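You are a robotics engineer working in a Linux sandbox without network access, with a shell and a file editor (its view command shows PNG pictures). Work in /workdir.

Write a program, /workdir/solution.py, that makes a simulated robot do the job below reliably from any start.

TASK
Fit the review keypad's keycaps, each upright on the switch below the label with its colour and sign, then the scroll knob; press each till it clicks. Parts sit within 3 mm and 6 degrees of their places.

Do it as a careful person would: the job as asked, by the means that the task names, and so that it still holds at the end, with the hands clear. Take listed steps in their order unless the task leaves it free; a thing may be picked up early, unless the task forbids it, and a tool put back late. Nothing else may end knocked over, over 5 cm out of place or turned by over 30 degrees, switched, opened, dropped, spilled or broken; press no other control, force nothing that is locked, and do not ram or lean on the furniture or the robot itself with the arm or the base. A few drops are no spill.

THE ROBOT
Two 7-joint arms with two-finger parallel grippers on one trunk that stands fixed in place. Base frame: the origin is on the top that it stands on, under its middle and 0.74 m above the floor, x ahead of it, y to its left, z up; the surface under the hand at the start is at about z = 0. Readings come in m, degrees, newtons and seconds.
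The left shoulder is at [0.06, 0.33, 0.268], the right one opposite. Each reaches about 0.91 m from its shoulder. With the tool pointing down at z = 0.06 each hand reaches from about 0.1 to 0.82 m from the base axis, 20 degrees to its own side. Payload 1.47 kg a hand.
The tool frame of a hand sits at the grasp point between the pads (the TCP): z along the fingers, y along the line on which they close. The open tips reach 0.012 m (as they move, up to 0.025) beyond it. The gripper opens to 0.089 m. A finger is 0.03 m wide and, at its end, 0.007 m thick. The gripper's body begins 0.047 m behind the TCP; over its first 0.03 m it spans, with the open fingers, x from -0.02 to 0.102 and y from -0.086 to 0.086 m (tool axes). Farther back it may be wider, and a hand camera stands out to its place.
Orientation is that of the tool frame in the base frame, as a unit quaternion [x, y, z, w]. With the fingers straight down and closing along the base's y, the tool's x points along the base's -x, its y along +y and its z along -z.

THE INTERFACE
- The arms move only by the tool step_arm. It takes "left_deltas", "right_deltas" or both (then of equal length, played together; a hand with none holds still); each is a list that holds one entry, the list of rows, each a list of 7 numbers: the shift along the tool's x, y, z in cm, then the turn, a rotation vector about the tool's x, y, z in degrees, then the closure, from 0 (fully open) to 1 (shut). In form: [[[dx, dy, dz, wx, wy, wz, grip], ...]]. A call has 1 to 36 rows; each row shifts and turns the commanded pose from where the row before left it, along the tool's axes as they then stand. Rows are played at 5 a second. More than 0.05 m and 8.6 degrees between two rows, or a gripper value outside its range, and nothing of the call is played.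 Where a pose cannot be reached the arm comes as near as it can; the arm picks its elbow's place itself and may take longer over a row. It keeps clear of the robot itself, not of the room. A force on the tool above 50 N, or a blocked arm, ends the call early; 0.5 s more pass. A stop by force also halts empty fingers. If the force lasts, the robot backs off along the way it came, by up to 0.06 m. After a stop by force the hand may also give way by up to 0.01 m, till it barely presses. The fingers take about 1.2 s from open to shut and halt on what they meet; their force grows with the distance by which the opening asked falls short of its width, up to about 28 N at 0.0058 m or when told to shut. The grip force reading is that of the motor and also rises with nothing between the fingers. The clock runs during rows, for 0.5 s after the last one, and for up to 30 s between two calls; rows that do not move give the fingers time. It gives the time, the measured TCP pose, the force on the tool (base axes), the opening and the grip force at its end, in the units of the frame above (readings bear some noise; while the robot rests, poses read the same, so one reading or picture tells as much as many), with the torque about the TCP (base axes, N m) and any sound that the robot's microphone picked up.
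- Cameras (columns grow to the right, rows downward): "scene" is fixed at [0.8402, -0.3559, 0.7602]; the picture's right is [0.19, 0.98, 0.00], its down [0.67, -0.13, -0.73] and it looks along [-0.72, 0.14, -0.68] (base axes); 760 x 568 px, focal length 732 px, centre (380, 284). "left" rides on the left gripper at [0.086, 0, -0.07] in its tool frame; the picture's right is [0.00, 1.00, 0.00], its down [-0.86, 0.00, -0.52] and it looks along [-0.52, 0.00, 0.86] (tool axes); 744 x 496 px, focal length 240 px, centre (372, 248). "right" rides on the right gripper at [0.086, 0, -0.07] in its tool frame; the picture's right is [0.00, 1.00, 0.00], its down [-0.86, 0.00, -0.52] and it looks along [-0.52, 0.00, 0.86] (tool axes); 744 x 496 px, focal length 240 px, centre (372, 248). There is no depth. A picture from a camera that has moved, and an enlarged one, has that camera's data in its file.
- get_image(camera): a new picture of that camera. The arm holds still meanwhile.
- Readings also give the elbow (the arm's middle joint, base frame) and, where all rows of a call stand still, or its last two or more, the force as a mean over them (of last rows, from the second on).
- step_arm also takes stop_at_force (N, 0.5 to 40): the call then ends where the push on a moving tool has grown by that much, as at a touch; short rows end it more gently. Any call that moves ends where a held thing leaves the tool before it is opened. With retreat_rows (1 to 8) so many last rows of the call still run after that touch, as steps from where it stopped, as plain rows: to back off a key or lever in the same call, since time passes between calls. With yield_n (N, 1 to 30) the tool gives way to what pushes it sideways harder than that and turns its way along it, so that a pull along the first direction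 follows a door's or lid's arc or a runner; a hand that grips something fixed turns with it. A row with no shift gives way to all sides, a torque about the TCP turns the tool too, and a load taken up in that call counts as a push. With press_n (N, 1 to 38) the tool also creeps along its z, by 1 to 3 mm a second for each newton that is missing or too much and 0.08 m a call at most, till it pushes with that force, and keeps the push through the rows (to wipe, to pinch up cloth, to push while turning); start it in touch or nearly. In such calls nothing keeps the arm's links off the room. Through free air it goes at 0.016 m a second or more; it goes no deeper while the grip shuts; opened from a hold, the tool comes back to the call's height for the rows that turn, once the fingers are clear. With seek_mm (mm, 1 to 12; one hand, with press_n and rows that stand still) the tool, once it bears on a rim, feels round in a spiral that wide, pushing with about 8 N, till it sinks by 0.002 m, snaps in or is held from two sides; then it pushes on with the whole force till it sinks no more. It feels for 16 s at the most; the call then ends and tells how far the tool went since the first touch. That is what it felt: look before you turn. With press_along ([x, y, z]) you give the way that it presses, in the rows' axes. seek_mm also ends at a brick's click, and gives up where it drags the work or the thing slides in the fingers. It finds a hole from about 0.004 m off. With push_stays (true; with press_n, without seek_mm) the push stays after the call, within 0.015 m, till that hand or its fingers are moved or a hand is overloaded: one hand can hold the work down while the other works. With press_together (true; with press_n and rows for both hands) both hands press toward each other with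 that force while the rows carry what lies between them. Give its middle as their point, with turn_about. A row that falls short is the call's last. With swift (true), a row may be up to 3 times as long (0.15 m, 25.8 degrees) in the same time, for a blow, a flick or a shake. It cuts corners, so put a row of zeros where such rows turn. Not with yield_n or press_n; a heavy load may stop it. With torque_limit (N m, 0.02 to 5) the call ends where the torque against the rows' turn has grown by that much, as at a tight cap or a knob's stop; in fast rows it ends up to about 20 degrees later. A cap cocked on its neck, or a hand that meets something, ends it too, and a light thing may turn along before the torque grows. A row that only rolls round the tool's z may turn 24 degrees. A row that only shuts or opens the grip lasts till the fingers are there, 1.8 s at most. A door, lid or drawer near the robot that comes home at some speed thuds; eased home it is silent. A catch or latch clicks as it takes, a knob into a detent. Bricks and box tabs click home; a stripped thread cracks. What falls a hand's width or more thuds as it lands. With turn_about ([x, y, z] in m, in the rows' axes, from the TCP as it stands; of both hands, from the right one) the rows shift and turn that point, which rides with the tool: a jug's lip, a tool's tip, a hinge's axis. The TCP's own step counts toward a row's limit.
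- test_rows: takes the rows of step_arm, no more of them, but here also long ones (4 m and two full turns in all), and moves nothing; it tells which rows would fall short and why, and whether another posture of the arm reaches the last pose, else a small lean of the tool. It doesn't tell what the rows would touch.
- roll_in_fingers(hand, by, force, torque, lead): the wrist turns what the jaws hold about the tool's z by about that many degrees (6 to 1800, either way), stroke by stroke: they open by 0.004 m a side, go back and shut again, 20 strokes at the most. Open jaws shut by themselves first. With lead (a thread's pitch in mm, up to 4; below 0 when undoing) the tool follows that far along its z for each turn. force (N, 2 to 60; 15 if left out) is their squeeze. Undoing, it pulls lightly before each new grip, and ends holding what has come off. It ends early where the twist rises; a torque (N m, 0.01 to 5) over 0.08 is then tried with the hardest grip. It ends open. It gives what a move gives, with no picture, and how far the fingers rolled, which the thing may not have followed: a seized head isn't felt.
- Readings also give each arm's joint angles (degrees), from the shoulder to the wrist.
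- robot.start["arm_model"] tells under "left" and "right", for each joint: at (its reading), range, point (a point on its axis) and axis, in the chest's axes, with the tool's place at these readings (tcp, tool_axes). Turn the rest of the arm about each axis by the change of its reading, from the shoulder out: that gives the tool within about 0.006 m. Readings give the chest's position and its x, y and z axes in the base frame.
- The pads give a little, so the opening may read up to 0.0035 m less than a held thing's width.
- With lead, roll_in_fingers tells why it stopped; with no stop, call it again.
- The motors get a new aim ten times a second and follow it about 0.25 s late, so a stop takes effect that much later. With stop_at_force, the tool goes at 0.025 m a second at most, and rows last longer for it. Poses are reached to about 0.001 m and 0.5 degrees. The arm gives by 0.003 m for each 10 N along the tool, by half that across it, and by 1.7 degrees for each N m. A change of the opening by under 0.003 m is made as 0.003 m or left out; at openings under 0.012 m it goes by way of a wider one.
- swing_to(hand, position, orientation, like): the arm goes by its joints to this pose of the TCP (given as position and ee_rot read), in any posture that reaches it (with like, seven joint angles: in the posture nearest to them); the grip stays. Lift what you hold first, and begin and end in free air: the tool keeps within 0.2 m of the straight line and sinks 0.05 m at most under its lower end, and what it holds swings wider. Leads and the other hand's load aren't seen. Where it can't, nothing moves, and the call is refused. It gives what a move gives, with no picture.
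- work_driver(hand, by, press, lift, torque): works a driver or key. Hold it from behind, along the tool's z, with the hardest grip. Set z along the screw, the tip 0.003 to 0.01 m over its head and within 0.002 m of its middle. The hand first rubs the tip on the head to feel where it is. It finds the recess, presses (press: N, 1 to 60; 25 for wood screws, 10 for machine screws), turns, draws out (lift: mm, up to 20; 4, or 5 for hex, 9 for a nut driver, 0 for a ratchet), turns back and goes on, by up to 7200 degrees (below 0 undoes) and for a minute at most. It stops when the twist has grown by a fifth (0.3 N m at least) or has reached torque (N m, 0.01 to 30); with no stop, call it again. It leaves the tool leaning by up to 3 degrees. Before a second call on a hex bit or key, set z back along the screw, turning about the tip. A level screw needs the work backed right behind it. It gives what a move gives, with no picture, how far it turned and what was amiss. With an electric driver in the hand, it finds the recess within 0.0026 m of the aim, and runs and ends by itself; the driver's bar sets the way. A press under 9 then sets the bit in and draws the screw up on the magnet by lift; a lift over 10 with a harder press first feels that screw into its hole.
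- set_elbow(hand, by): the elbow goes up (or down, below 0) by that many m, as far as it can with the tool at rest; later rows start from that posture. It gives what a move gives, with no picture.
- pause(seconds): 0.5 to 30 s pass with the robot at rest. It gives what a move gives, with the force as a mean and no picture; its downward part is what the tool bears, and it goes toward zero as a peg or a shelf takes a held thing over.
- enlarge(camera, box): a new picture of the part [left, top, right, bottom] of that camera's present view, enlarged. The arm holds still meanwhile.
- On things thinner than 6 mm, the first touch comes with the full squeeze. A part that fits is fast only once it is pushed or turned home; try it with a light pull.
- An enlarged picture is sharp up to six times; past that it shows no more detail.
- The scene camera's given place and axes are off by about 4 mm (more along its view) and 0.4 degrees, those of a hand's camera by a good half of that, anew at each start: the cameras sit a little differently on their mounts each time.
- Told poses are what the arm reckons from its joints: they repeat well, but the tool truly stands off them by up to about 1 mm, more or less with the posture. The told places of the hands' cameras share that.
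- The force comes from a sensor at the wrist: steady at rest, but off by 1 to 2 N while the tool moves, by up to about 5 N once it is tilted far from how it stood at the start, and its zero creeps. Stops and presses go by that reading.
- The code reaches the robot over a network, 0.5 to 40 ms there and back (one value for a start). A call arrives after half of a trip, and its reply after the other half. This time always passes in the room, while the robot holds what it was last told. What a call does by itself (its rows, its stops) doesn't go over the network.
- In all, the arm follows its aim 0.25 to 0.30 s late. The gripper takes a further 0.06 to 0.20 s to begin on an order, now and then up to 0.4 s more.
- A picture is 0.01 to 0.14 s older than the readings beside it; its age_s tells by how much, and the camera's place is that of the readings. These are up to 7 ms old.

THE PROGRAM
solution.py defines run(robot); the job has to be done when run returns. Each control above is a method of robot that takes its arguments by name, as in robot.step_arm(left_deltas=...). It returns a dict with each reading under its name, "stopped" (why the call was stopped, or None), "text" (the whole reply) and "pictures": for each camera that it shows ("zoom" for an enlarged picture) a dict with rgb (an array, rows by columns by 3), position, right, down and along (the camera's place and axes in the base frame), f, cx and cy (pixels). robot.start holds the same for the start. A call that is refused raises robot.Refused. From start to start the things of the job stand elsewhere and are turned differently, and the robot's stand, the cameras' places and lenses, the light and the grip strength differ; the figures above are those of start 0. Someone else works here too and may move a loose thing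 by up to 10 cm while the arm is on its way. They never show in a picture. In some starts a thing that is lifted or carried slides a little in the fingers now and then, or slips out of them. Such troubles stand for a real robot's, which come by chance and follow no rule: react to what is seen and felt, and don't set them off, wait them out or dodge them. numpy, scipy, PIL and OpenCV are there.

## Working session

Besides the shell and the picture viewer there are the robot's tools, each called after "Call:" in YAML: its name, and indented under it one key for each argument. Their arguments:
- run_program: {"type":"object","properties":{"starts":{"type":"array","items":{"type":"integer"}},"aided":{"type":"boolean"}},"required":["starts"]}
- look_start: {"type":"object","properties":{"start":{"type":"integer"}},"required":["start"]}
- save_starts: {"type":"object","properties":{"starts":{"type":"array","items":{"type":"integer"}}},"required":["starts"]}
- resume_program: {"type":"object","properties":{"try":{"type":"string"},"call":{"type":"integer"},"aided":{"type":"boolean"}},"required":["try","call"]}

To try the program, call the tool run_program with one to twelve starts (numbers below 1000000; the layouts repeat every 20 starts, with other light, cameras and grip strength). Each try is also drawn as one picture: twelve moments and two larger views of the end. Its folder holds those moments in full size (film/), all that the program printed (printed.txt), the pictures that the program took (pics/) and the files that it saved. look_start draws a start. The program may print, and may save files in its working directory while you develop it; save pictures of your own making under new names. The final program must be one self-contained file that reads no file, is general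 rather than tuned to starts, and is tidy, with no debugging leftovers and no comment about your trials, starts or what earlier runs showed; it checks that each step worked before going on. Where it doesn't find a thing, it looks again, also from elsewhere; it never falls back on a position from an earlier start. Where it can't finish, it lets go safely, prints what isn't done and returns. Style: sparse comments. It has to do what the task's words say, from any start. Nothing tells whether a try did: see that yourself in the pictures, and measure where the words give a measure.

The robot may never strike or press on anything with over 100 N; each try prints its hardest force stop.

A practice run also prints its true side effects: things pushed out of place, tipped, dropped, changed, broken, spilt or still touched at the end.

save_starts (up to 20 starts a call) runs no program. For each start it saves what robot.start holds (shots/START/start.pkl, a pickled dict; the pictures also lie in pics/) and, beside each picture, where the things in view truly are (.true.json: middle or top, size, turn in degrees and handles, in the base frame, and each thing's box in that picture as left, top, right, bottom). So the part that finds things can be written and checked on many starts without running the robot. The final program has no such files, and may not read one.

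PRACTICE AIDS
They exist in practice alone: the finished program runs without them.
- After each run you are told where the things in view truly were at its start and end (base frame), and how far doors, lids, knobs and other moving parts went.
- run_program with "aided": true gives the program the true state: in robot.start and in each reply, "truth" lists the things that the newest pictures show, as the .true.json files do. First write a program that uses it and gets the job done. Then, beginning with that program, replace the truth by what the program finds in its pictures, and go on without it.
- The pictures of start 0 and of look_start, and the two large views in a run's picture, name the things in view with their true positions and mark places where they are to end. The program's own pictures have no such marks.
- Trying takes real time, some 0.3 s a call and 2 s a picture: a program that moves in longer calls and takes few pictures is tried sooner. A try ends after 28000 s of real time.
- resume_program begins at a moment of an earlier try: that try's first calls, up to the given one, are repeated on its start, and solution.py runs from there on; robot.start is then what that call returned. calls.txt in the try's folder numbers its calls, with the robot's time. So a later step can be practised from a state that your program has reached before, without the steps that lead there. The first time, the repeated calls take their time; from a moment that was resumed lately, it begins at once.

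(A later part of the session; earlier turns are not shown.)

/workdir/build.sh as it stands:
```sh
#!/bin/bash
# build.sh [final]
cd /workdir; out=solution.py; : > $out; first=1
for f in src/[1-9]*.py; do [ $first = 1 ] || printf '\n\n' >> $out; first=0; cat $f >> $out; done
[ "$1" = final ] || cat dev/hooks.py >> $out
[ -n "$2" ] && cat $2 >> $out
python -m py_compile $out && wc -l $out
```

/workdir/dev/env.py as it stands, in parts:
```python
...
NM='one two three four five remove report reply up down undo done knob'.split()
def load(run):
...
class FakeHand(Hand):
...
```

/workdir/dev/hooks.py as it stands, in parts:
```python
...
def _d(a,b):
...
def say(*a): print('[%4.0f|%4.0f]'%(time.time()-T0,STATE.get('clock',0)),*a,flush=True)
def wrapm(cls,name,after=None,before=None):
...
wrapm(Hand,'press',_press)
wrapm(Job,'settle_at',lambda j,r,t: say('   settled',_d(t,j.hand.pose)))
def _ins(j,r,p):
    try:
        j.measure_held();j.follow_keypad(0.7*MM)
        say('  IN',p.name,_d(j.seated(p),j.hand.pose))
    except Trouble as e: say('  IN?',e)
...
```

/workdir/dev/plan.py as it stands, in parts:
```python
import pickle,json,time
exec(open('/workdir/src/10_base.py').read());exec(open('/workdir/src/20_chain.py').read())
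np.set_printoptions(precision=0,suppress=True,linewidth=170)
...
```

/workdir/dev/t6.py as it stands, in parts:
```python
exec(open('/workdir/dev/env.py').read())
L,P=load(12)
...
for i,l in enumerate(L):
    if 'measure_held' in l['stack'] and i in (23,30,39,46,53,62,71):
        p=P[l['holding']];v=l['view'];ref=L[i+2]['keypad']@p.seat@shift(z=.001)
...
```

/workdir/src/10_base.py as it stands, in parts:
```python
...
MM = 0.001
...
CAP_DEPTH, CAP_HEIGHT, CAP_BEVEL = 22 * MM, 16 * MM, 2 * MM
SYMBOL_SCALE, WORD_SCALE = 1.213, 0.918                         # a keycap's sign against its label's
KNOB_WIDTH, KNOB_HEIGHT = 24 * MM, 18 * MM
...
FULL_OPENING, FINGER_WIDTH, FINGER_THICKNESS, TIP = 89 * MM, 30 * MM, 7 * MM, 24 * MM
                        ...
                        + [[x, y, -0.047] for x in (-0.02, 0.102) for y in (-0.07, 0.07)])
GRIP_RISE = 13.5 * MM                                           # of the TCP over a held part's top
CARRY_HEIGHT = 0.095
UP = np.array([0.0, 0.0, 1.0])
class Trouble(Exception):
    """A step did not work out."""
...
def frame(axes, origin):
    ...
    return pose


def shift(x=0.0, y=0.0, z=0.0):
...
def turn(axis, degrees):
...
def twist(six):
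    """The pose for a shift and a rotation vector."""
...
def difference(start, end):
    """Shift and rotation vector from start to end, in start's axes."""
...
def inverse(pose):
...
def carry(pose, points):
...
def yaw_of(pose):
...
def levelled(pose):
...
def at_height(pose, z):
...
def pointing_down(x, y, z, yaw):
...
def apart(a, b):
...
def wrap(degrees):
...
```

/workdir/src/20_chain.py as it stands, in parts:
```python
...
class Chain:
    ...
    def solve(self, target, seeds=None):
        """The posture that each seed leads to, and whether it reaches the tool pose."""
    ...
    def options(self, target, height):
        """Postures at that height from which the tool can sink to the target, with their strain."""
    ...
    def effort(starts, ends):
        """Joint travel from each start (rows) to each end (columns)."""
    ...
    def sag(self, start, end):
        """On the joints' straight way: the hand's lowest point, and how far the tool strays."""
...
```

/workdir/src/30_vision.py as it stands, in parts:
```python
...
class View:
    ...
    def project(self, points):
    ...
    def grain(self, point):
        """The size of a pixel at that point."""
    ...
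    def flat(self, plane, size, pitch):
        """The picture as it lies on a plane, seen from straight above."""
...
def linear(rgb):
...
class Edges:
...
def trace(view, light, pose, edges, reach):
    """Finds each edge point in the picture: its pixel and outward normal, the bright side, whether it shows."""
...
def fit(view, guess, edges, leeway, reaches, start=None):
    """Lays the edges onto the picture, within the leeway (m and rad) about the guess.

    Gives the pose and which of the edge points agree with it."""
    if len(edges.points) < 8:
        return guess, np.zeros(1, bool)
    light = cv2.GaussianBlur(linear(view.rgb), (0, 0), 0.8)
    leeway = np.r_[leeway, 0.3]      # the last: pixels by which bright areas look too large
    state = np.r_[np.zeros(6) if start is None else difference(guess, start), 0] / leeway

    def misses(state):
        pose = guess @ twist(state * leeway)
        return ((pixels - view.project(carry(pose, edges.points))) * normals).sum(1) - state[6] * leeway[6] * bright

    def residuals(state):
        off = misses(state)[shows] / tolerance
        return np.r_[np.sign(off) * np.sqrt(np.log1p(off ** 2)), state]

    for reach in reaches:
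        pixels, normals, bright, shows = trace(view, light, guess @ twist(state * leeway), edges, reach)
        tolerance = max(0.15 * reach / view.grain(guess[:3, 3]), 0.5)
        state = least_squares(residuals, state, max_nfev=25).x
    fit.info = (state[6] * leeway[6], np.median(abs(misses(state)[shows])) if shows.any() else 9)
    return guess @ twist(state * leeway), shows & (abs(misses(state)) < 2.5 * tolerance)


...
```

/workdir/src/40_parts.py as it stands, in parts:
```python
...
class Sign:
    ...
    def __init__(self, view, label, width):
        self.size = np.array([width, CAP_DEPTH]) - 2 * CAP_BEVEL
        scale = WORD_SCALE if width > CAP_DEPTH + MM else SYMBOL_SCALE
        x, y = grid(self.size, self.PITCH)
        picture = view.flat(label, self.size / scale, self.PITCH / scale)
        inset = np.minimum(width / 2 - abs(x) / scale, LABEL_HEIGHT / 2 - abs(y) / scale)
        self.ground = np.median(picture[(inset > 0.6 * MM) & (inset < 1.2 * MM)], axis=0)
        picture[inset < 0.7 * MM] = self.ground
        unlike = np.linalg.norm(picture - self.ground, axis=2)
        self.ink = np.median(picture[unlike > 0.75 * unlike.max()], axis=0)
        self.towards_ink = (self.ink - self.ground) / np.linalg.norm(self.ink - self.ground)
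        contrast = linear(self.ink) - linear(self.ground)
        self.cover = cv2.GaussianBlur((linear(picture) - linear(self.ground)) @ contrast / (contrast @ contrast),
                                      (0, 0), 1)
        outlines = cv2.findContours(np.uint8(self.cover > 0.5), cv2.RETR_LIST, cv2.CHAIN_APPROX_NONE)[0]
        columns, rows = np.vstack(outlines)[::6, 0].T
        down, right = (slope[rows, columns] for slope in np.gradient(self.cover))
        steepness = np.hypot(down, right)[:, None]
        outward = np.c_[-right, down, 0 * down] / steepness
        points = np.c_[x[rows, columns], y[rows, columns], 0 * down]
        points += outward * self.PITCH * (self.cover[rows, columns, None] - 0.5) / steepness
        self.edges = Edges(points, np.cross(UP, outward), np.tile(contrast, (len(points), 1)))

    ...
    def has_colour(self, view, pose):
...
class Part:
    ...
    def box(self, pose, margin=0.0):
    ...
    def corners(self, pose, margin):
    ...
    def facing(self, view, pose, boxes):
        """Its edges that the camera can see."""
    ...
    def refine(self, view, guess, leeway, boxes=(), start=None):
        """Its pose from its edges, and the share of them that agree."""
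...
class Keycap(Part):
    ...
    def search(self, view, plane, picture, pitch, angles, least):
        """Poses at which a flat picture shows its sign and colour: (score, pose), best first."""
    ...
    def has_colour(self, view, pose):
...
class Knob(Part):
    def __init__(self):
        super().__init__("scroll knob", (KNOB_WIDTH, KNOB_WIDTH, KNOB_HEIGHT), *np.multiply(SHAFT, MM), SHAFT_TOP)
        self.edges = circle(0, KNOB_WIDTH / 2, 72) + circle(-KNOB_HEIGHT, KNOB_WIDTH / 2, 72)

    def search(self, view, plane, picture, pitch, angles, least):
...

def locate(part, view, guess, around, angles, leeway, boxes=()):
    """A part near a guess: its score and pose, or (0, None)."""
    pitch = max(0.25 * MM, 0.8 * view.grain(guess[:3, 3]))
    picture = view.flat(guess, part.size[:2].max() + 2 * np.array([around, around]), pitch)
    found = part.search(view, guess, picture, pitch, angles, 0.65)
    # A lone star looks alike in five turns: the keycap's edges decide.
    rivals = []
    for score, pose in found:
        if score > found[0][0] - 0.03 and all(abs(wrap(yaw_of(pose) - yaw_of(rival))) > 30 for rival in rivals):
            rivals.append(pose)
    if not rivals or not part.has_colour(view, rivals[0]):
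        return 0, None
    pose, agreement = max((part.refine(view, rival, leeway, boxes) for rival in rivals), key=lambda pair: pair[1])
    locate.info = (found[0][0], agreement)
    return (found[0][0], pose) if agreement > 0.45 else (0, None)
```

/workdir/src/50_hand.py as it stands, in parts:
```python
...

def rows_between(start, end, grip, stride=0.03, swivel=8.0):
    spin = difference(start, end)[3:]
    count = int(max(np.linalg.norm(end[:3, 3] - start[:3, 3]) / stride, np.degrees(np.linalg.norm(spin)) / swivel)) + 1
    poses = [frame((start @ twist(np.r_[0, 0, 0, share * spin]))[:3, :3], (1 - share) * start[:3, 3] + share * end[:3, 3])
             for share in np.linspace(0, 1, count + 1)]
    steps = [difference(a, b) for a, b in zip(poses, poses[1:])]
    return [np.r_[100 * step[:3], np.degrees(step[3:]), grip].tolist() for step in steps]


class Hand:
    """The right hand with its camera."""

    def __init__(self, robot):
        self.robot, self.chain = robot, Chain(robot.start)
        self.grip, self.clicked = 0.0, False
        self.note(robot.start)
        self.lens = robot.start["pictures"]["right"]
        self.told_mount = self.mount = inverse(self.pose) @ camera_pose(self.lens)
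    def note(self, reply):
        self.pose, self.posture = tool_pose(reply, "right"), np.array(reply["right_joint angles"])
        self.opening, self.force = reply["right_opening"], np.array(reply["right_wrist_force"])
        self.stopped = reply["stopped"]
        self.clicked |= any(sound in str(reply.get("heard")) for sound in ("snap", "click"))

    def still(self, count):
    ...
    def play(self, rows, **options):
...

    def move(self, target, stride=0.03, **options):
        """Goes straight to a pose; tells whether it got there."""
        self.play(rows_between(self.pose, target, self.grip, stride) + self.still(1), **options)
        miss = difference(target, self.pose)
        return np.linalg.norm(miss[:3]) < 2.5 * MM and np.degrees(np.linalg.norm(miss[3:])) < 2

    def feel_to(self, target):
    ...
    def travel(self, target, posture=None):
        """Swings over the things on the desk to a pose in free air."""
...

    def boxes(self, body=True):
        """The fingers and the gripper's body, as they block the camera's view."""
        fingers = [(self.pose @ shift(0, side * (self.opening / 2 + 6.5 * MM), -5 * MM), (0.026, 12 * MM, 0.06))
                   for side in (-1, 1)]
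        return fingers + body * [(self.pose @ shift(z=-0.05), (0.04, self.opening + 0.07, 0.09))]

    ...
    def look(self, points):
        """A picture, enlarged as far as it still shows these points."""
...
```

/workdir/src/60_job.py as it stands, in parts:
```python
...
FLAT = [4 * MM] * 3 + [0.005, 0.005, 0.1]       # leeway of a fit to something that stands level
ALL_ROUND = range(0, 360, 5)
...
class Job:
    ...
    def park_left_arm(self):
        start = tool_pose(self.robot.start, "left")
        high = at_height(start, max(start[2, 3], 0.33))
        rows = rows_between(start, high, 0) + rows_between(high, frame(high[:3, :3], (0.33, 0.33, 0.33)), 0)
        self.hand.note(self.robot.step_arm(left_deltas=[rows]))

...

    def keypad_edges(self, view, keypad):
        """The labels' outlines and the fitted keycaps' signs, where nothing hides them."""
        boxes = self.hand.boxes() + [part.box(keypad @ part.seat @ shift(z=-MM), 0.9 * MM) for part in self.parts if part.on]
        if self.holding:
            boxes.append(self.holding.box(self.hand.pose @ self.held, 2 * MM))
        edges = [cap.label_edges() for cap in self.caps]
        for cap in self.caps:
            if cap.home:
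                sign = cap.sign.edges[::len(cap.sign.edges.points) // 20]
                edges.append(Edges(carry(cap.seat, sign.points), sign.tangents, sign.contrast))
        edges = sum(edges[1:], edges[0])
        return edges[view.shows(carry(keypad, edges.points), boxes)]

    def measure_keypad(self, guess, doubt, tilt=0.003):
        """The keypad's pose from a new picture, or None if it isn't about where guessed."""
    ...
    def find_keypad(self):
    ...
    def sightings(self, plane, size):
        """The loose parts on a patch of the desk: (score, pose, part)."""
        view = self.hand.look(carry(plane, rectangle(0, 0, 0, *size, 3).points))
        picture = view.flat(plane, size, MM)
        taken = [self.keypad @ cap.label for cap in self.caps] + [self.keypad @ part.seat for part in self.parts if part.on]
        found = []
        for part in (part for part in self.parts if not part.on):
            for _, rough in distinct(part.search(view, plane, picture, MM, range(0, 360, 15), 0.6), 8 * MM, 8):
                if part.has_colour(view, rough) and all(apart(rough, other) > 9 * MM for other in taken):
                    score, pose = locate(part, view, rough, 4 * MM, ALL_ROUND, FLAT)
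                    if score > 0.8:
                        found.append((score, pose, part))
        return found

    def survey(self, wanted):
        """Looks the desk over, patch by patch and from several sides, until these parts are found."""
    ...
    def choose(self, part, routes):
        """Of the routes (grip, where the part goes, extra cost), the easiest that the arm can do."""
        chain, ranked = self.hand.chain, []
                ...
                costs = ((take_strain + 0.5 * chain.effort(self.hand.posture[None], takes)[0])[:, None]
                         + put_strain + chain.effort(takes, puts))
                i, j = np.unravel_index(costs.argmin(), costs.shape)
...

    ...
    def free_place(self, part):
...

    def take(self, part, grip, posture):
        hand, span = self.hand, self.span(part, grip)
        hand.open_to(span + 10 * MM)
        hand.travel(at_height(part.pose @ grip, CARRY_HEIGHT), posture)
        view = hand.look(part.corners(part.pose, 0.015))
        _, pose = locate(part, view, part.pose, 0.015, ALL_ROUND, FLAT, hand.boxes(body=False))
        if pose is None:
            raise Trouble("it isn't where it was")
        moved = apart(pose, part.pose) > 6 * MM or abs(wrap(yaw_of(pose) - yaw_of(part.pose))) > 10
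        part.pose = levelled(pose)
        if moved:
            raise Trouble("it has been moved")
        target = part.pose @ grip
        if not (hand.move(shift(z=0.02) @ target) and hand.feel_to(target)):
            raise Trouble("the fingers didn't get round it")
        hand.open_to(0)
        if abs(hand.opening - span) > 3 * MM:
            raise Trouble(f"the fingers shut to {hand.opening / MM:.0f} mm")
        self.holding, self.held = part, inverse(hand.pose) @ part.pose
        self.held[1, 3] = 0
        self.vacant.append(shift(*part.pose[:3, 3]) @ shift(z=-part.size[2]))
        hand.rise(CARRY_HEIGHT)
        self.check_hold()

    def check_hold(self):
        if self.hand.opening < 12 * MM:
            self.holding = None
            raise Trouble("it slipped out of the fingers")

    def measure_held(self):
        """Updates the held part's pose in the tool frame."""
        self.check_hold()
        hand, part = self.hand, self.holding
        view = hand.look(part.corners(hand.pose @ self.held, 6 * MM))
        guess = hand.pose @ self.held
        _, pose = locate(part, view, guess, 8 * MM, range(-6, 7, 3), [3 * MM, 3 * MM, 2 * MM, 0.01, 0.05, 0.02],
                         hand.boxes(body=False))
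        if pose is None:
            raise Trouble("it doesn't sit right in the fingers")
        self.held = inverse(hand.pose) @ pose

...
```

```bash
cd /workdir; python - <<'EOF'
s=open('src/30_vision.py').read()
a=s.index('    leeway = np.r_[leeway, 0.3]');b=s.index('    def residuals(state):')
s=s[:a]+'''    # Besides the pose, the state holds by how many pixels bright areas look too large, in print and on bodies.
    leeway = np.r_[leeway, 0.6, 0.3]
    state = np.r_[np.zeros(6) if start is None else difference(guess, start), 0, 0] / leeway
    glare = np.where(edges.contrast.any(1), 6, 7)

    def misses(state):
        off = pixels - view.project(carry(guess @ twist(state * leeway), edges.points))
        return (off * normals).sum(1) - (state * leeway)[glare] * bright

'''+s[b:]
s=s.replace("fit.info = (state[6] * leeway[6], ","fit.info = (*(state * leeway)[6:], ")
open('src/30_vision.py','w').write(s)
EOF
cat > dev/t7.py <<'EOF'
exec(open('/workdir/dev/env.py').read())
from scipy.sparse import lil_matrix
D=[]
for run in map(int,sys.argv[1:]):
  L,P=load(run)
  for i,l in enumerate(L):
    st=l['stack'][-1] if l['stack'] else ''
    if st not in('take','measure_held') or l['part']=='knob': continue
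    p=P[l['part']];v=l['view'];h=FakeHand(l);h.opening-=.002
    g=l['tool']@l['held'] if st=='measure_held' else l['poses'][NM.index(l['part'])]
    if st=='measure_held' and l['tool'][2,3]<.08: continue
    m=p.search(v,g,v.flat(g,(.065,.065),.00025),.00025,range(-6,7,2),.6)
    if not m: continue
    g=m[0][1];e=p.facing(v,g,h.boxes(False));sg=(e.contrast!=0).any(1)
    q,a=fit(v,g,e[~sg],[.003]*3+[.004,.004,.02],(.0012,.0008,.0005))
    light=cv2.GaussianBlur(linear(v.rgb),(0,0),.8)
    px,nr,br,ok=trace(v,light,q,e,.0006);ok&=True
    D.append((v,p,q,e[ok],px[ok],nr[ok],br[ok],sg[ok],st))
print(len(D))
def model(p,e,sg,c):
    P=e.points.copy();wide=p.size[0]>.03
    P[sg]*=1+(c[4] if wide else c[3])/100;P[sg,2]+=c[5]*MM
    top=~sg&(P[:,2]>-.0005);sh=~sg&(abs(e.points[:,2]+.002)<.0005);bot=e.points[:,2]<-.01
    out=np.cross(e.tangents,UP)
    P[top]-=out[top]*c[0]*MM;P[sh,2]-=c[1]*MM;P[bot]-=out[bot]*c[2]*MM
    return P
def res(x):
    c=x[:6];R=[]
    for k,(v,p,q,e,px,nr,br,sg,st) in enumerate(D):
        s=x[6+8*k:14+8*k]
        r=((px-v.project(carry(q@twist(s[:6]*MM),model(p,e,sg,c))))*nr).sum(1)-np.where(sg,s[6],s[7])*br
        R.append(np.r_[r,s[3:5]/3*.3,s[6:]*.3])
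    return R
x=np.zeros(6+8*len(D));R=res(x);J=lil_matrix((sum(map(len,R)),len(x)));J[:,:6]=1;o=0
for k,r in enumerate(R): J[o:o+len(r),6+8*k:14+8*k]=1;o+=len(r)
r=least_squares(lambda x:np.concatenate(res(x)),x,jac_sparsity=J,loss='soft_l1',f_scale=.4,x_scale='jac',max_nfev=60)
np.set_printoptions(precision=3)
print('bevel+ height+ bottom inset, symbol%, word%, sign z',r.x[:6])
np.set_printoptions(precision=2)
for k,(d,rr) in enumerate(zip(D,res(r.x))): print(d[1].name,d[8],r.x[6+8*k:14+8*k],np.median(abs(rr)).round(2),'z',((d[2]@twist(r.x[6+8*k:12+8*k]*MM))[2,3]*1000).round(2))
EOF
python dev/t7.py 12
```

```text
18
bevel+ height+ bottom inset, symbol%, word%, sign z [-0.021  0.103  0.075 -0.204  0.004  0.239]
report take [-0.31 -0.03  0.64  0.68  1.4  -0.2   0.01  0.33] 0.14 z 19.5
report measure_held [-0.27 -0.03  0.38 -2.07  2.66 -0.46 -0.46  0.  ] 0.19 z 80.76
reply take [ 0.47 -0.07 -1.16  4.69  6.69  1.04  0.12 -0.03] 0.18 z 19.63
reply measure_held [-0.15 -0.08  0.16  0.42  1.86 -0.23 -0.67  0.25] 0.2 z 80.58
remove take [-0.25 -0.04 -0.65 -0.17 -6.7   0.13 -0.03  0.12] 0.14 z 19.22
remove measure_held [ 0.16 -0.04  0.22  1.46 -5.22  0.   -0.53  0.05] 0.18 z 78.54
five take [ 0.4  -0.12 -0.83 10.01 -0.18  2.14  0.18  0.55] 0.39 z 19.46
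five measure_held [-0.02 -0.14 -0.04  1.06  2.87  1.24 -0.44 -0.07] 0.34 z 81.59
two take [ 0.11 -0.05  0.19  3.27 -1.02 -1.77  0.1   0.17] 0.29 z 20.01
two measure_held [ 0.01 -0.07  0.01  5.06 -5.2  -3.67 -0.55  0.27] 0.24 z 80.07
undo take [ 0.11 -0.    0.29  2.04 -3.53  0.09 -0.39  0.39] 0.17 z 19.53
undo measure_held [ 0.16 -0.01  0.23  2.92 -2.34 -1.22 -1.41  0.  ] 0.25 z 80.19
down take [-0.2   0.02 -0.34 -4.72 -0.19  1.26 -0.36  1.11] 0.17 z 18.32
down measure_held [ 0.06  0.01  0.06  1.07 -2.68  0.43 -0.74  0.27] 0.14 z 80.98
four take [-0.   -0.09  0.04  6.92 -2.48 -3.25  0.29  0.32] 0.28 z 19.93
four measure_held [ 0.23 -0.13  0.3   3.22 -4.79 -1.98 -0.4  -0.05] 0.36 z 80.58
four measure_held [ 0.2  -0.13  0.24  1.95 -4.73 -1.52 -0.4  -0.49] 0.29 z 80.62
three take [-0.07 -0.1   0.16 19.09  3.05  5.64 -0.02  0.22] 0.3 z 20.16
```

```bash
cd /workdir; sed -i 's/SYMBOL_SCALE, WORD_SCALE = 1.213, 0.918  /SYMBOL_SCALE, WORD_SCALE = 1.211, 0.918  /' src/10_base.py
python - <<'EOF'
s=open('/workdir/src/10_base.py').read()
s=s.replace("KNOB_WIDTH, KNOB_HEIGHT","PRINT_RISE = 0.24 * MM\nKNOB_WIDTH, KNOB_HEIGHT")
open('/workdir/src/10_base.py','w').write(s)
s=open('/workdir/src/40_parts.py').read()
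s=s.replace("y[rows, columns], 0 * down]","y[rows, columns], PRINT_RISE + 0 * down]")
open('/workdir/src/40_parts.py','w').write(s)
EOF
cat > dev/x1.py <<'EOF'

def run(robot):
    j=Job(robot);h=j.hand;j.park_left_arm()
    def err(t): return (h.pose[:3,3]-t[:3,3])*1000
    def wait(t,n=4):
        out=[err(t)]
        for _ in range(n): h.note(robot.pause(seconds=.5));out.append(err(t))
        print('     ',*out)
    for (x,y,yaw),like in (((.33,-.04,174),None),((.3,.0,-6),[84,33,-43,105,-152,-53,-145])):
        t=pointing_down(x,y,.095,yaw);h.travel(t,like and np.array(like,float));print('travel',h.posture);wait(t)
        t=at_height(t,.06);h.feel_to(t);print('feel');wait(t)
        aim=h.pose.copy();print('relative steps, each followed by waits')
        for d in ((.5,0,0),(.5,0,0),(.5,0,0),(-.5,0,0),(-.5,0,0),(-.5,0,0),(0,.5,0),(0,.5,0),(0,.5,0),(0,-.5,0),(0,-.5,0),(0,-.5,0),(0,0,-2),(0,0,2)):
            new=shift(*np.multiply(d,MM))@aim;h.play(rows_between(aim,new,0)+h.still(1));aim=new
            print(d,end=' ');wait(aim,3)
EOF
./build.sh dev dev/x1.py
```

```text
1127 solution.py
```

Call:
run_program:
  starts: [7]
  aided: true

```text
start 7: the program ran to its end; ended at 158 s after 136 calls; force stops 0; side effects: none; picture: runs/013_start7/film.png
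truly, at the start (base frame, m): review keypad middle [0.348, -0.038, 0.017], turned -6.0 degrees; one-star keycap middle [0.212, -0.185, 0.012], turned -81.0 degrees; two-star keycap middle [0.321, -0.267, 0.012], turned -95.0 degrees; three-star keycap middle [0.271, -0.314, 0.012], turned 3.0 degrees; four-star keycap middle [0.266, -0.226, 0.012], turned -83.0 degrees; five-star keycap middle [0.316, -0.18, 0.012], turned -92.0 degrees; remove keycap middle [0.375, -0.302, 0.012], turned -84.0 degrees; report keycap middle [0.368, -0.183, 0.012], turned -91.0 degrees; reply keycap middle [0.371, -0.242, 0.012], turned -87.0 degrees; up keycap middle [0.217, -0.273, 0.012], turned -87.0 degrees; down keycap middle [0.264, -0.183, 0.012], turned -87.0 degrees; undo keycap middle [0.323, -0.311, 0.012], turned -177.0 degrees; done keycap middle [0.214, -0.229, 0.012], turned -78.0 degrees; scroll knob middle [0.219, -0.317, 0.013], turned -87.0 degrees; rubber stamp middle [0.32, -0.43, 0.039], turned -85.0 degrees; desk fan vanes middle [0.687, -0.544, 0.265], turned to 0.0 degrees (shut 0.0, open 180.0)
truly, at the end (base frame, m): review keypad middle [0.348, -0.038, 0.017], turned -6.0 degrees; one-star keycap middle [0.212, -0.185, 0.012], turned -81.0 degrees; two-star keycap middle [0.321, -0.267, 0.012], turned -95.0 degrees; three-star keycap middle [0.271, -0.314, 0.012], turned 3.0 degrees; four-star keycap middle [0.266, -0.226, 0.012], turned -83.0 degrees; five-star keycap middle [0.316, -0.18, 0.012], turned -92.0 degrees; remove keycap middle [0.375, -0.302, 0.012], turned -84.0 degrees; report keycap middle [0.368, -0.183, 0.012], turned -91.0 degrees; reply keycap middle [0.371, -0.242, 0.012], turned -87.0 degrees; up keycap middle [0.217, -0.273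, 0.012], turned -87.0 degrees; down keycap middle [0.264, -0.183, 0.012], turned -87.0 degrees; undo keycap middle [0.323, -0.311, 0.012], turned -177.0 degrees; done keycap middle [0.214, -0.229, 0.012], turned -78.0 degrees; scroll knob middle [0.219, -0.317, 0.013], turned -87.0 degrees; computer mouse middle [0.425, 0.106, 0.018], turned -77.0 degrees; right mouse button middle [0.46, 0.089, 0.023], slid to -0.0 (shut 0.0, open 0.001)
truly, parts that move: desk fan vanes turns from 0 (shut) to 180 (open) degrees: 0 at the start, 0 to 0 on the way, 0 at the end; right mouse button slides from 0 (shut) to 1 (open) mm: -0 at the start, -0 to -0 on the way, -0 at the end
0.2 -0.1]
(0.5, 0, 0)       [ 0.5 -0.2 -0.1] [ 0.4 -0.2 -0.1] [ 0.4 -0.2 -0.1] [ 0.4 -0.2 -0.1]
(-0.5, 0, 0)       [-0.3 -0.2 -0.1] [-0.3 -0.2 -0.1] [-0.3 -0.2 -0.1] [-0.3 -0.2 -0.1]
(-0.5, 0, 0)       [ 0.2 -0.2 -0.1] [ 0.2 -0.2 -0.1] [ 0.2 -0.2 -0.1] [ 0.2 -0.2 -0.1]
(-0.5, 0, 0)       [-0.1  0.  -0.1] [-0.1 -0.1 -0.1] [ 0.  -0.1 -0.1] [-0.1 -0.1 -0.1]
(0, 0.5, 0)       [-0.1 -0.6 -0.1] [-0.1 -0.6 -0.1] [ 0.  -0.6 -0.1] [-0.1 -0.6 -0.1]
(0, 0.5, 0)       [ 0.2  0.  -0.3] [ 0.2  0.  -0.3] [ 0.2  0.  -0.3] [ 0.2  0.  -0.3]
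(0, 0.5, 0)       [ 0.2 -0.5 -0.3] [ 0.2 -0.5 -0.3] [ 0.2 -0.5 -0.3] [ 0.2 -0.5 -0.3]
(0, -0.5, 0)       [ 0.2  0.  -0.3] [ 0.2  0.  -0.3] [ 0.2  0.  -0.3] [ 0.2  0.  -0.3]
(0, -0.5, 0)       [ 0.2  0.5 -0.3] [ 0.2  0.5 -0.3] [ 0.2  0.5 -0.3] [ 0.2  0.5 -0.3]
(0, -0.5, 0)       [ 0.   0.1 -0.3] [ 0.   0.1 -0.3] [ 0.   0.1 -0.3] [ 0.   0.1 -0.3]
(0, 0, -2)       [-0.1  0.  -0.2] [ 0.   0.  -0.2] [ 0.   0.  -0.2] [ 0.   0.  -0.2]
(0, 0, 2)       [-0.1  0.  -0.1] [-0.1  0.  -0.1] [-0.1  0.  -0.1] [-0.1  0.  -0.1]
travel [  85.    31.7  -42.9  106.7 -153.   -52.3 -144.8]
      [ 0.7 -0.1  0.3] [ 0.6 -0.   0.6] [ 0.6 -0.   0.5] [ 0.6 -0.1  0.5] [ 0.7 -0.1  0.5]
feel
      [ 0.1 -0.6  0.4] [ 0.2 -0.5  0.6] [ 0.2 -0.6  0.5] [ 0.2 -0.6  0.5] [ 0.2 -0.6  0.5]
relative steps, each followed by waits
(0.5, 0, 0)       [-0.5  0.   0. ] [-0.5  0.   0. ] [-0.5  0.   0. ] [-0.5  0.   0. ]
(0.5, 0, 0)       [ 0.2 -0.1  0.1] [ 0.2 -0.1  0.1] [ 0.2 -0.1  0.1] [ 0.2 -0.1  0.1]
(0.5, 0, 0)       [-0.3 -0.1  0.1] [-0.3 -0.1  0.1] [-0.3 -0.1  0.1] [-0.3 -0.1  0.1]
(-0.5, 0, 0)       [ 0.2 -0.1  0.1] [ 0.2 -0.1  0.1] [ 0.2 -0.1  0.1] [ 0.2 -0.1  0.1]
(-0.5, 0, 0)       [-0.6 -0.1  0. ] [-0.6  0.   0. ] [-0.6  0.   0. ] [-0.6  0.   0. ]
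(-0.5, 0, 0)       [-0.1  0.   0. ] [-0.1  0.   0. ] [-0.1  0.   0. ] [-0.1  0.   0. ]
(0, 0.5, 0)       [0.2 0.6 0.1] [0.3 0.5 0. ] [0.3 0.5 0. ] [0.3 0.5 0. ]
(0, 0.5, 0)       [ 0.3 -0.   0. ] [ 0.3 -0.   0. ] [ 0.3 -0.   0. ] [ 0.3 -0.   0. ]
(0, 0.5, 0)       [ 0.3 -0.5  0. ] [ 0.3 -0.5  0. ] [ 0.3 -0.5  0. ] [ 0.3 -0.5  0. ]
(0, -0.5, 0)       [ 0.3 -0.   0. ] [ 0.3 -0.   0. ] [ 0.3 -0.   0. ] [ 0.3 -0.   0. ]
(0, -0.5, 0)       [0.3 0.5 0. ] [0.3 0.5 0. ] [0.3 0.5 0. ] [0.3 0.5 0. ]
(0, -0.5, 0)       [0.1 0.3 0. ] [0.1 0.3 0. ] [0.1 0.3 0. ] [0.1 0.3 0. ]
(0, 0, -2)       [-0.2  0.3 -0.3] [-0.2  0.3 -0.3] [-0.2  0.3 -0.3] [-0.2  0.3 -0.3]
(0, 0, 2)       [ 0.1  0.3 -0.2] [ 0.   0.2 -0.3] [ 0.   0.2 -0.3] [ 0.   0.2 -0.3]
```

```bash
cd /workdir; head -12 runs/013_start7/printed.txt; ls -la --time-style=full-iso runs/013_start7 | head
```

```text
travel [   3.8   -1.6   43.4  142.7    1.9   38.7 -128.1]
      [-1.3  0.4  0. ] [-1.2  0.3  0.2] [-1.2  0.3  0.1] [-1.2  0.3  0.1] [-1.2  0.3  0.1]
feel
      [ 0.5 -0.2 -0.2] [ 0.5 -0.2 -0.1] [ 0.5 -0.2 -0.1] [ 0.5 -0.2 -0.1] [ 0.5 -0.2 -0.1]
relative steps, each followed by waits
(0.5, 0, 0)       [ 0.7 -0.2 -0.1] [ 0.6 -0.2 -0.1] [ 0.6 -0.2 -0.1] [ 0.6 -0.2 -0.1]
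(0.5, 0, 0)       [ 0.1 -0.2 -0.1] [ 0.1 -0.2 -0.1] [ 0.1 -0.2 -0.1] [ 0.1 -0.2 -0.1]
(0.5, 0, 0)       [ 0.5 -0.2 -0.1] [ 0.4 -0.2 -0.1] [ 0.4 -0.2 -0.1] [ 0.4 -0.2 -0.1]
(-0.5, 0, 0)       [-0.3 -0.2 -0.1] [-0.3 -0.2 -0.1] [-0.3 -0.2 -0.1] [-0.3 -0.2 -0.1]
(-0.5, 0, 0)       [ 0.2 -0.2 -0.1] [ 0.2 -0.2 -0.1] [ 0.2 -0.2 -0.1] [ 0.2 -0.2 -0.1]
(-0.5, 0, 0)       [-0.1  0.  -0.1] [-0.1 -0.1 -0.1] [ 0.  -0.1 -0.1] [-0.1 -0.1 -0.1]
(0, 0.5, 0)       [-0.1 -0.6 -0.1] [-0.1 -0.6 -0.1] [ 0.  -0.6 -0.1] [-0.1 -0.6 -0.1]
total 1504
drwxr-xr-x  4 agent agent    4096 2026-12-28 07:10:56.653130934 +0000 .
drwxr-xr-x 14 agent agent    4096 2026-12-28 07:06:18.961117658 +0000 ..
-rw-r--r--  1 agent agent    2369 1970-01-01 00:00:00.000000000 +0000 calls.txt
drwxr-xr-x  2 agent agent    4096 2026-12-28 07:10:56.637130933 +0000 film
-rw-r--r--  1 agent agent 1454394 1970-01-01 00:00:00.000000000 +0000 film.png
drwxr-xr-x  2 agent agent    4096 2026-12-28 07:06:19.520616072 +0000 pics
-rw-r--r--  1 agent agent    2946 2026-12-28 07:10:45.449377287 +0000 printed.txt
-rw-r--r--  1 agent agent   53912 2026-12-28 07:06:18.963678843 +0000 solution.py
```

```bash
cd /workdir; python - <<'EOF'
s=open('src/10_base.py').read()
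s=s.replace("GRIP_RISE = 13.5 * MM","GRIP_RISE = 12.5 * MM").replace("CARRY_HEIGHT = 0.095","CARRY_HEIGHT = 0.085")
open('src/10_base.py','w').write(s)

s=open('src/50_hand.py').read()
a=s.index("def rows_between");b=s.index("class Hand")
s=s[:a]+'''def row_between(start, end, grip):
    step = difference(start, end)
    return np.r_[100 * step[:3], np.degrees(step[3:]), grip].tolist()


def rows_along(poses, grip, stride=0.035, swivel=8.0):
    rows = []
    for start, end in zip(poses, poses[1:]):
        way, spin = end[:3, 3] - start[:3, 3], difference(start, end)[3:]
        count = int(max(np.linalg.norm(way) / stride, np.degrees(np.linalg.norm(spin)) / swivel)) + 1
        steps = [shift(*share * way) @ start @ twist(np.r_[0, 0, 0, share * spin]) for share in np.linspace(0, 1, count + 1)]
        rows += [row_between(a, b, grip) for a, b in zip(steps, steps[1:])]
    return rows


'''+s[b:]
a=s.index("    def move(self");b=s.index("    def boxes(self")
s=s[:a]+'''    def move(self, *poses, stride=0.035, **options):
        """Goes through the poses in straight lines; tells whether it got to the last."""
        self.play(rows_along([self.pose, *poses], self.grip, stride) + self.still(1), **options)
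        miss = difference(poses[-1], self.pose)
        return np.linalg.norm(miss[:3]) < 2.5 * MM and np.degrees(np.linalg.norm(miss[3:])) < 2

    def feel_to(self, target):
        return self.move(target, stride=5 * MM, stop_at_force=5)

    def settle_at(self, target):
        """The arm ignores tiny steps, so corrections come by way of a hop."""
        for _ in range(3):
            if not self.move(shift(z=3 * MM) @ target, target):
                raise Trouble("the hand doesn't get there")
            if apart(self.pose, target) < 0.35 * MM:
                break

    def rise(self, height):
        if self.pose[2, 3] < height - 3 * MM:
            self.move(at_height(self.pose, height), stride=0.015 if height < 0.1 else 0.035)

    def open_to(self, opening):
        grip = float(np.clip(1 - opening / FULL_OPENING, 0, 1))
        if grip != self.grip:
            self.grip = grip
            self.play(self.still(1))

    def press(self, force, rows=5):
        """Pushes straight down, giving way to the side."""
        self.play(self.still(rows), press_n=force, yield_n=1.5 if force < 10 else 2,
                  press_along=(-self.pose[2, :3]).tolist())

    def test(self, poses):
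        rows = [row_between(a, b, self.grip) for a, b in zip([self.pose] + poses, poses)]
        return self.robot.test_rows(right_deltas=[rows])["text"]

    def reaches(self, target):
        text = self.test([target])
        return "every row is in reach" in text or "another posture of the arm reaches" in text

    def ways(self, target):
        """Poses on the way to a target: straight or bowed away from the shoulder, turning either way round."""
        start, foot = self.pose, self.chain.shoulder * (1, 1, 0)
        spin = wrap(yaw_of(target) - yaw_of(start))
        for angle in (spin, spin - np.copysign(360, spin)):
            for bow in (0, 0.12):
                poses = []
                for share in (0.25, 0.5, 0.75):
                    point = (1 - share) * start[:3, 3] + share * target[:3, 3]
                    outward = (point - foot) * (1, 1, 0)
                    radius = np.linalg.norm(outward)
                    point += outward / radius * np.clip(0.26 - radius, 0, bow * np.sin(np.pi * share))
                    poses.append(shift(*point) @ turn("z", share * angle) @ frame(start[:3, :3], 0))
                yield poses + [target]

    def glide(self, target, low):
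        """Goes to the target without a change of posture, if the arm can then also sink to low."""
        for poses in self.ways(target):
            if "every row is in reach" in self.test(poses + [shift(z=-2 * MM) @ low]):
                return self.move(*poses)
        return False

    def swing(self, target, posture):
        """Goes to the target by the joints, as high over the desk as their detour calls for."""
        for height in (0.1, 0.14, 0.19, 0.25):
            start, end = (at_height(pose, max(height, pose[2, 3])) for pose in (self.pose, target))
            first, last = (self.chain.solve(pose, [seed])[0][0] for pose, seed in ((start, self.posture), (end, posture)))
            lowest, stray = self.chain.sag(first, last)
            if lowest > 0.05 + np.clip(2 * (stray - 0.04), 0, 0.15):
                break
        self.rise(height)
        try:
            self.note(self.robot.swing_to(hand="right", position=end[:3, 3].tolist(), like=last.tolist(),
                                          orientation=Rotation.from_matrix(end[:3, :3]).as_quat().tolist()))
        except self.robot.Refused:
            return False
        return not self.stopped and self.move(target)

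    def travel(self, low, posture=None):
        """Goes over the things on the desk to a pose, or to carrying height above it."""
        target = at_height(low, max(CARRY_HEIGHT, low[2, 3]))
        self.rise(CARRY_HEIGHT)
        if (posture is None or posture[5] * self.posture[5] > 0) and self.glide(target, low):
            return
        postures, strain = self.chain.options(low, CARRY_HEIGHT)
        for retreat in (False, True):
            if retreat:
                roomy = shift(0.34, -0.2, 0.26) @ frame(self.pose[:3, :3], 0)
                self.glide(roomy, roomy)
            costs = strain + self.chain.effort((self.posture if posture is None else posture)[None], postures)[0]
            for _ in range(3):
                if self.stopped or not np.isfinite(costs).any():
                    break
                best = postures[costs.argmin()]
                if self.swing(target, best) and "every row is in reach" in self.test([low]):
                    return
                costs[abs(postures - best).max(1) < 40] = np.inf
        if self.stopped or not self.glide(target, low):
            raise Trouble(self.stopped or "the arm finds no way there")

'''+s[b:]
s=s.replace("side * (self.opening / 2 + 6.5 * MM)","side * (self.opening / 2 + 5 * MM)")
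open('src/50_hand.py','w').write(s)

s=open('src/40_parts.py').read()
a=s.index("def locate(")
s=s[:a]+'''def locate(part, view, guesses, around, angles, leeway, boxes=()):
    """A part near one of the guesses: its score and pose, or (0, None)."""
    found = []
    for guess in guesses:
        pitch = max(0.25 * MM, 0.8 * view.grain(guess[:3, 3]))
        picture = view.flat(guess, part.size[:2].max() + 2 * np.array([around, around]), pitch)
        found += part.search(view, guess, picture, pitch, angles, 0.65)
    # A lone star looks alike in five turns: the keycap's edges decide.
    best, rivals = max((score for score, _ in found), default=0), []
    for score, pose in sorted(found, key=lambda match: -match[0]):
        if score > best - 0.03 and all(abs(wrap(yaw_of(pose) - yaw_of(rival))) > 30 for rival in rivals):
            rivals.append(pose)
    pose, agreement = max((part.refine(view, rival, leeway, boxes) for rival in rivals), key=lambda pair: pair[1],
                          default=(None, 0))
    locate.info = (best, agreement)
    return (best, pose) if agreement > 0.5 else (0, None)
'''
open('src/40_parts.py','w').write(s)

s=open('src/60_job.py').read()
s=s.replace('''        rows = rows_between(start, high, 0) + rows_between(high, frame(high[:3, :3], (0.33, 0.33, 0.33)), 0)
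''','''        rows = rows_along([start, high, frame(high[:3, :3], (0.33, 0.33, 0.33))], 0)
''')
s=s.replace('''        boxes = self.hand.boxes() + [part.box(keypad @ part.seat @ shift(z=-MM), 0.9 * MM) for part in self.parts if part.on]
''','''        boxes = self.hand.boxes() + self.fitted_boxes(keypad)
''')
s=s.replace('''    def keypad_edges(self''','''    def fitted_boxes(self, keypad):
        return [part.box(keypad @ part.seat @ shift(z=-1.5 * MM), 1.4 * MM) for part in self.parts if part.on]

    def keypad_edges(self''')
s=s.replace("locate(part, view, rough, 4 * MM","locate(part, view, [rough], 4 * MM")
s=s.replace("+ put_strain + chain.effort(takes, puts))","+ put_strain + 2 * chain.effort(takes, puts))")
a=s.index("    def take(self");b=s.index("def run(robot)")
s=s[:a]+'''    def take(self, part, grip, posture):
        hand, span = self.hand, self.span(part, grip)
        hand.open_to(span + 10 * MM)
        hand.travel(part.pose @ grip, posture)
        view = hand.look(part.corners(part.pose, 0.012))
        score, pose = locate(part, view, [part.pose], 0.012, ALL_ROUND, FLAT, hand.boxes(body=False))
        if score < 0.8 or not part.has_colour(view, pose):
            raise Trouble("it isn't where it was")
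        moved = apart(pose, part.pose) > 6 * MM or abs(wrap(yaw_of(pose) - yaw_of(part.pose))) > 10
        part.pose = levelled(pose)
        if moved:
            raise Trouble("it has been moved")
        target = part.pose @ grip
        if not (hand.move(shift(z=0.018) @ target) and hand.feel_to(target)):
            raise Trouble("the fingers didn't get round it")
        hand.open_to(0)
        if abs(hand.opening - span) > 3 * MM:
            hand.open_to(max(hand.opening, span) + 8 * MM)
            raise Trouble("the fingers didn't shut on it")
        self.holding, self.held = part, inverse(hand.pose) @ part.pose
        self.held[1, 3] = 0
        self.vacant.append(shift(*part.pose[:3, 3]) @ shift(z=-part.size[2]))
        hand.rise(CARRY_HEIGHT)
        self.check_hold()

    def check_hold(self):
        if self.holding and (self.hand.opening < 12 * MM or self.hand.dropped):
            self.holding = None
            raise Trouble("it slipped out of the fingers")

    def measure_held(self):
        """Updates the held part's pose in the tool frame; it may have slid or turned between the pads."""
        self.check_hold()
        hand, part = self.hand, self.holding
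        view = hand.look(part.corners(hand.pose @ self.held, 6 * MM))
        middle = self.held[:3, 3]
        guesses = [hand.pose @ shift(*middle + slide * MM * UP) @ turn("y", tip) @ shift(*-middle) @ self.held
                   for slide in (0, 2.5, 5, 7.5, -2.5) for tip in (0, -7, 7, -14, 14, -22, 22)]
        boxes = hand.boxes(body=False) + self.fitted_boxes(self.keypad)
        leeway = [3 * MM] * 3 + [0.03, 0.03, 0.02]
        for count in (1, len(guesses)):
            score, pose = locate(part, view, guesses[:count], 8 * MM, (-3, 0, 3), leeway, boxes)
            if score > 0.88:
                break
        if pose is None:
            raise Trouble("it doesn't sit right in the fingers")
        self.held = inverse(hand.pose) @ pose

    def lay_down(self, part, goal, posture=None):
        hand = self.hand
        target = goal @ inverse(self.held)
        hand.travel(target, posture)
        self.check_hold()
        hand.move(shift(z=0.024) @ target)
        hand.feel_to(shift(z=-4 * MM) @ target)
        self.check_hold()
        part.pose = levelled(hand.pose @ self.held)
        self.let_go()
        hand.rise(CARRY_HEIGHT)

    def let_go(self):
        self.hand.open_to(self.hand.opening + 6 * MM)
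        self.holding = None

    def seated(self, part):
        """The tool pose that has the held part on its seat."""
        target = self.keypad @ part.seat @ inverse(self.held)
        if part is self.knob:
            spin = yaw_of(self.hand.pose) - yaw_of(target)
            target = self.keypad @ part.seat @ turn("z", spin) @ inverse(self.held)
        return target

    def set_on(self, part, tool, posture):
        """Puts the held part onto its stem and lets go of it."""
        hand = self.hand
        hand.travel(tool, posture)
        self.measure_held()
        self.follow_keypad(3 * MM)
        if not (hand.move(at_height(self.seated(part), hand.pose[2, 3] - 4 * MM))
                and hand.feel_to(shift(z=part.travel + 5 * MM) @ self.seated(part))):
            raise Trouble("something is in the way over its place")
        hand.clicked = False
        for x, y in ((0, 0), (0, 0), (1, 0), (-1, 0), (0, 1), (0, -1), (2, 0), (-2, 0)):
            self.measure_held()
            self.follow_keypad(0.7 * MM)
            hand.settle_at(shift(z=part.travel + 2 * MM) @ self.seated(part) @ shift(0.8 * x * MM, 0.8 * y * MM))
            hand.press(7, rows=7)
            self.check_hold()
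            if hand.pose[2, 3] - self.seated(part)[2, 3] < part.travel - 2.6 * MM:
                break
            hand.move(shift(z=8 * MM) @ hand.pose, stride=4 * MM)
        else:
            raise Trouble("it doesn't go onto its stem")
        self.follow_keypad(0.7 * MM)
        if apart(hand.pose, self.seated(part)) > 2.2 * MM:
            raise Trouble("it went down beside its stem")
        self.inserted(part)
        self.let_go()
        part.on, part.home = True, hand.clicked

    def inserted(self, part):
        pass

    def follow_keypad(self, doubt):
        keypad = self.measure_keypad(self.keypad, doubt)
        if keypad is None:
            raise Trouble("the keypad isn't where it was")
        self.keypad = keypad

    def press_home(self, part):
        """Presses the part with the shut fingertips till it clicks."""
        hand = self.hand
        top = self.keypad @ part.seat
        above = pointing_down(*top[:3, 3] + (TIP + part.travel + MM) * UP, yaw_of(hand.pose))
        if not part.home:
            hand.move(at_height(hand.pose, above[2, 3]), above, stride=8 * MM)
            hand.open_to(0)
            hand.clicked = False
            for force in (8, 16, 24, 31, 38):
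                hand.press(force)
                if hand.clicked:
                    break
            part.home = hand.clicked
        hand.rise(CARRY_HEIGHT)
        if not part.home:
            raise Trouble("it didn't click")

    def put_back(self):
        part = self.holding
        self.lay_down(part, self.free_place(part) @ turn("z", yaw_of(self.hand.pose @ self.held)))

    def recover(self, part):
        self.hand.rise(CARRY_HEIGHT)
        if self.holding:
            try:
                self.put_back()
            except Trouble as trouble:
                print(f"{part.name}: {trouble}")
        self.find_keypad()
        if not part.on:
            self.survey([part])

    def leave(self):
        hand = self.hand
        if self.holding:
            hand.feel_to(at_height(hand.pose, 0.025))
            self.let_go()
        hand.rise(0.2)
        hand.open_to(FULL_OPENING)


'''+s[b:]
open('src/60_job.py','w').write(s)
s=open('src/50_hand.py').read()
s=s.replace('''        self.stopped = reply["stopped"]
''','''        self.stopped = reply["stopped"]
        self.dropped = False
''')
open('src/50_hand.py','w').write(s)
s=open('dev/hooks.py').read()
s=s.replace("wrapm(Job,'settle_at',lambda j,r,t: say('   settled',_d(t,j.hand.pose)))","wrapm(Hand,'settle_at',lambda h,r,t: say('   settled',_d(t,h.pose)))\nwrapm(Hand,'swing',lambda h,r,t,p: say('   swing',r,p.round(),h.posture.round()))\nwrapm(Hand,'glide',lambda h,r,t,p: r or say('   no glide',h.posture.round(),STATE.get('text')))\nwrapm(Hand,'test',lambda h,r,p: STATE.update(text=r[:230]))")
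s=s.replace("j.measure_held();j.follow_keypad(0.7*MM)","j.measure_held()")
open('dev/hooks.py','w').write(s)
EOF
./build.sh
```

```text
1187 solution.py
```

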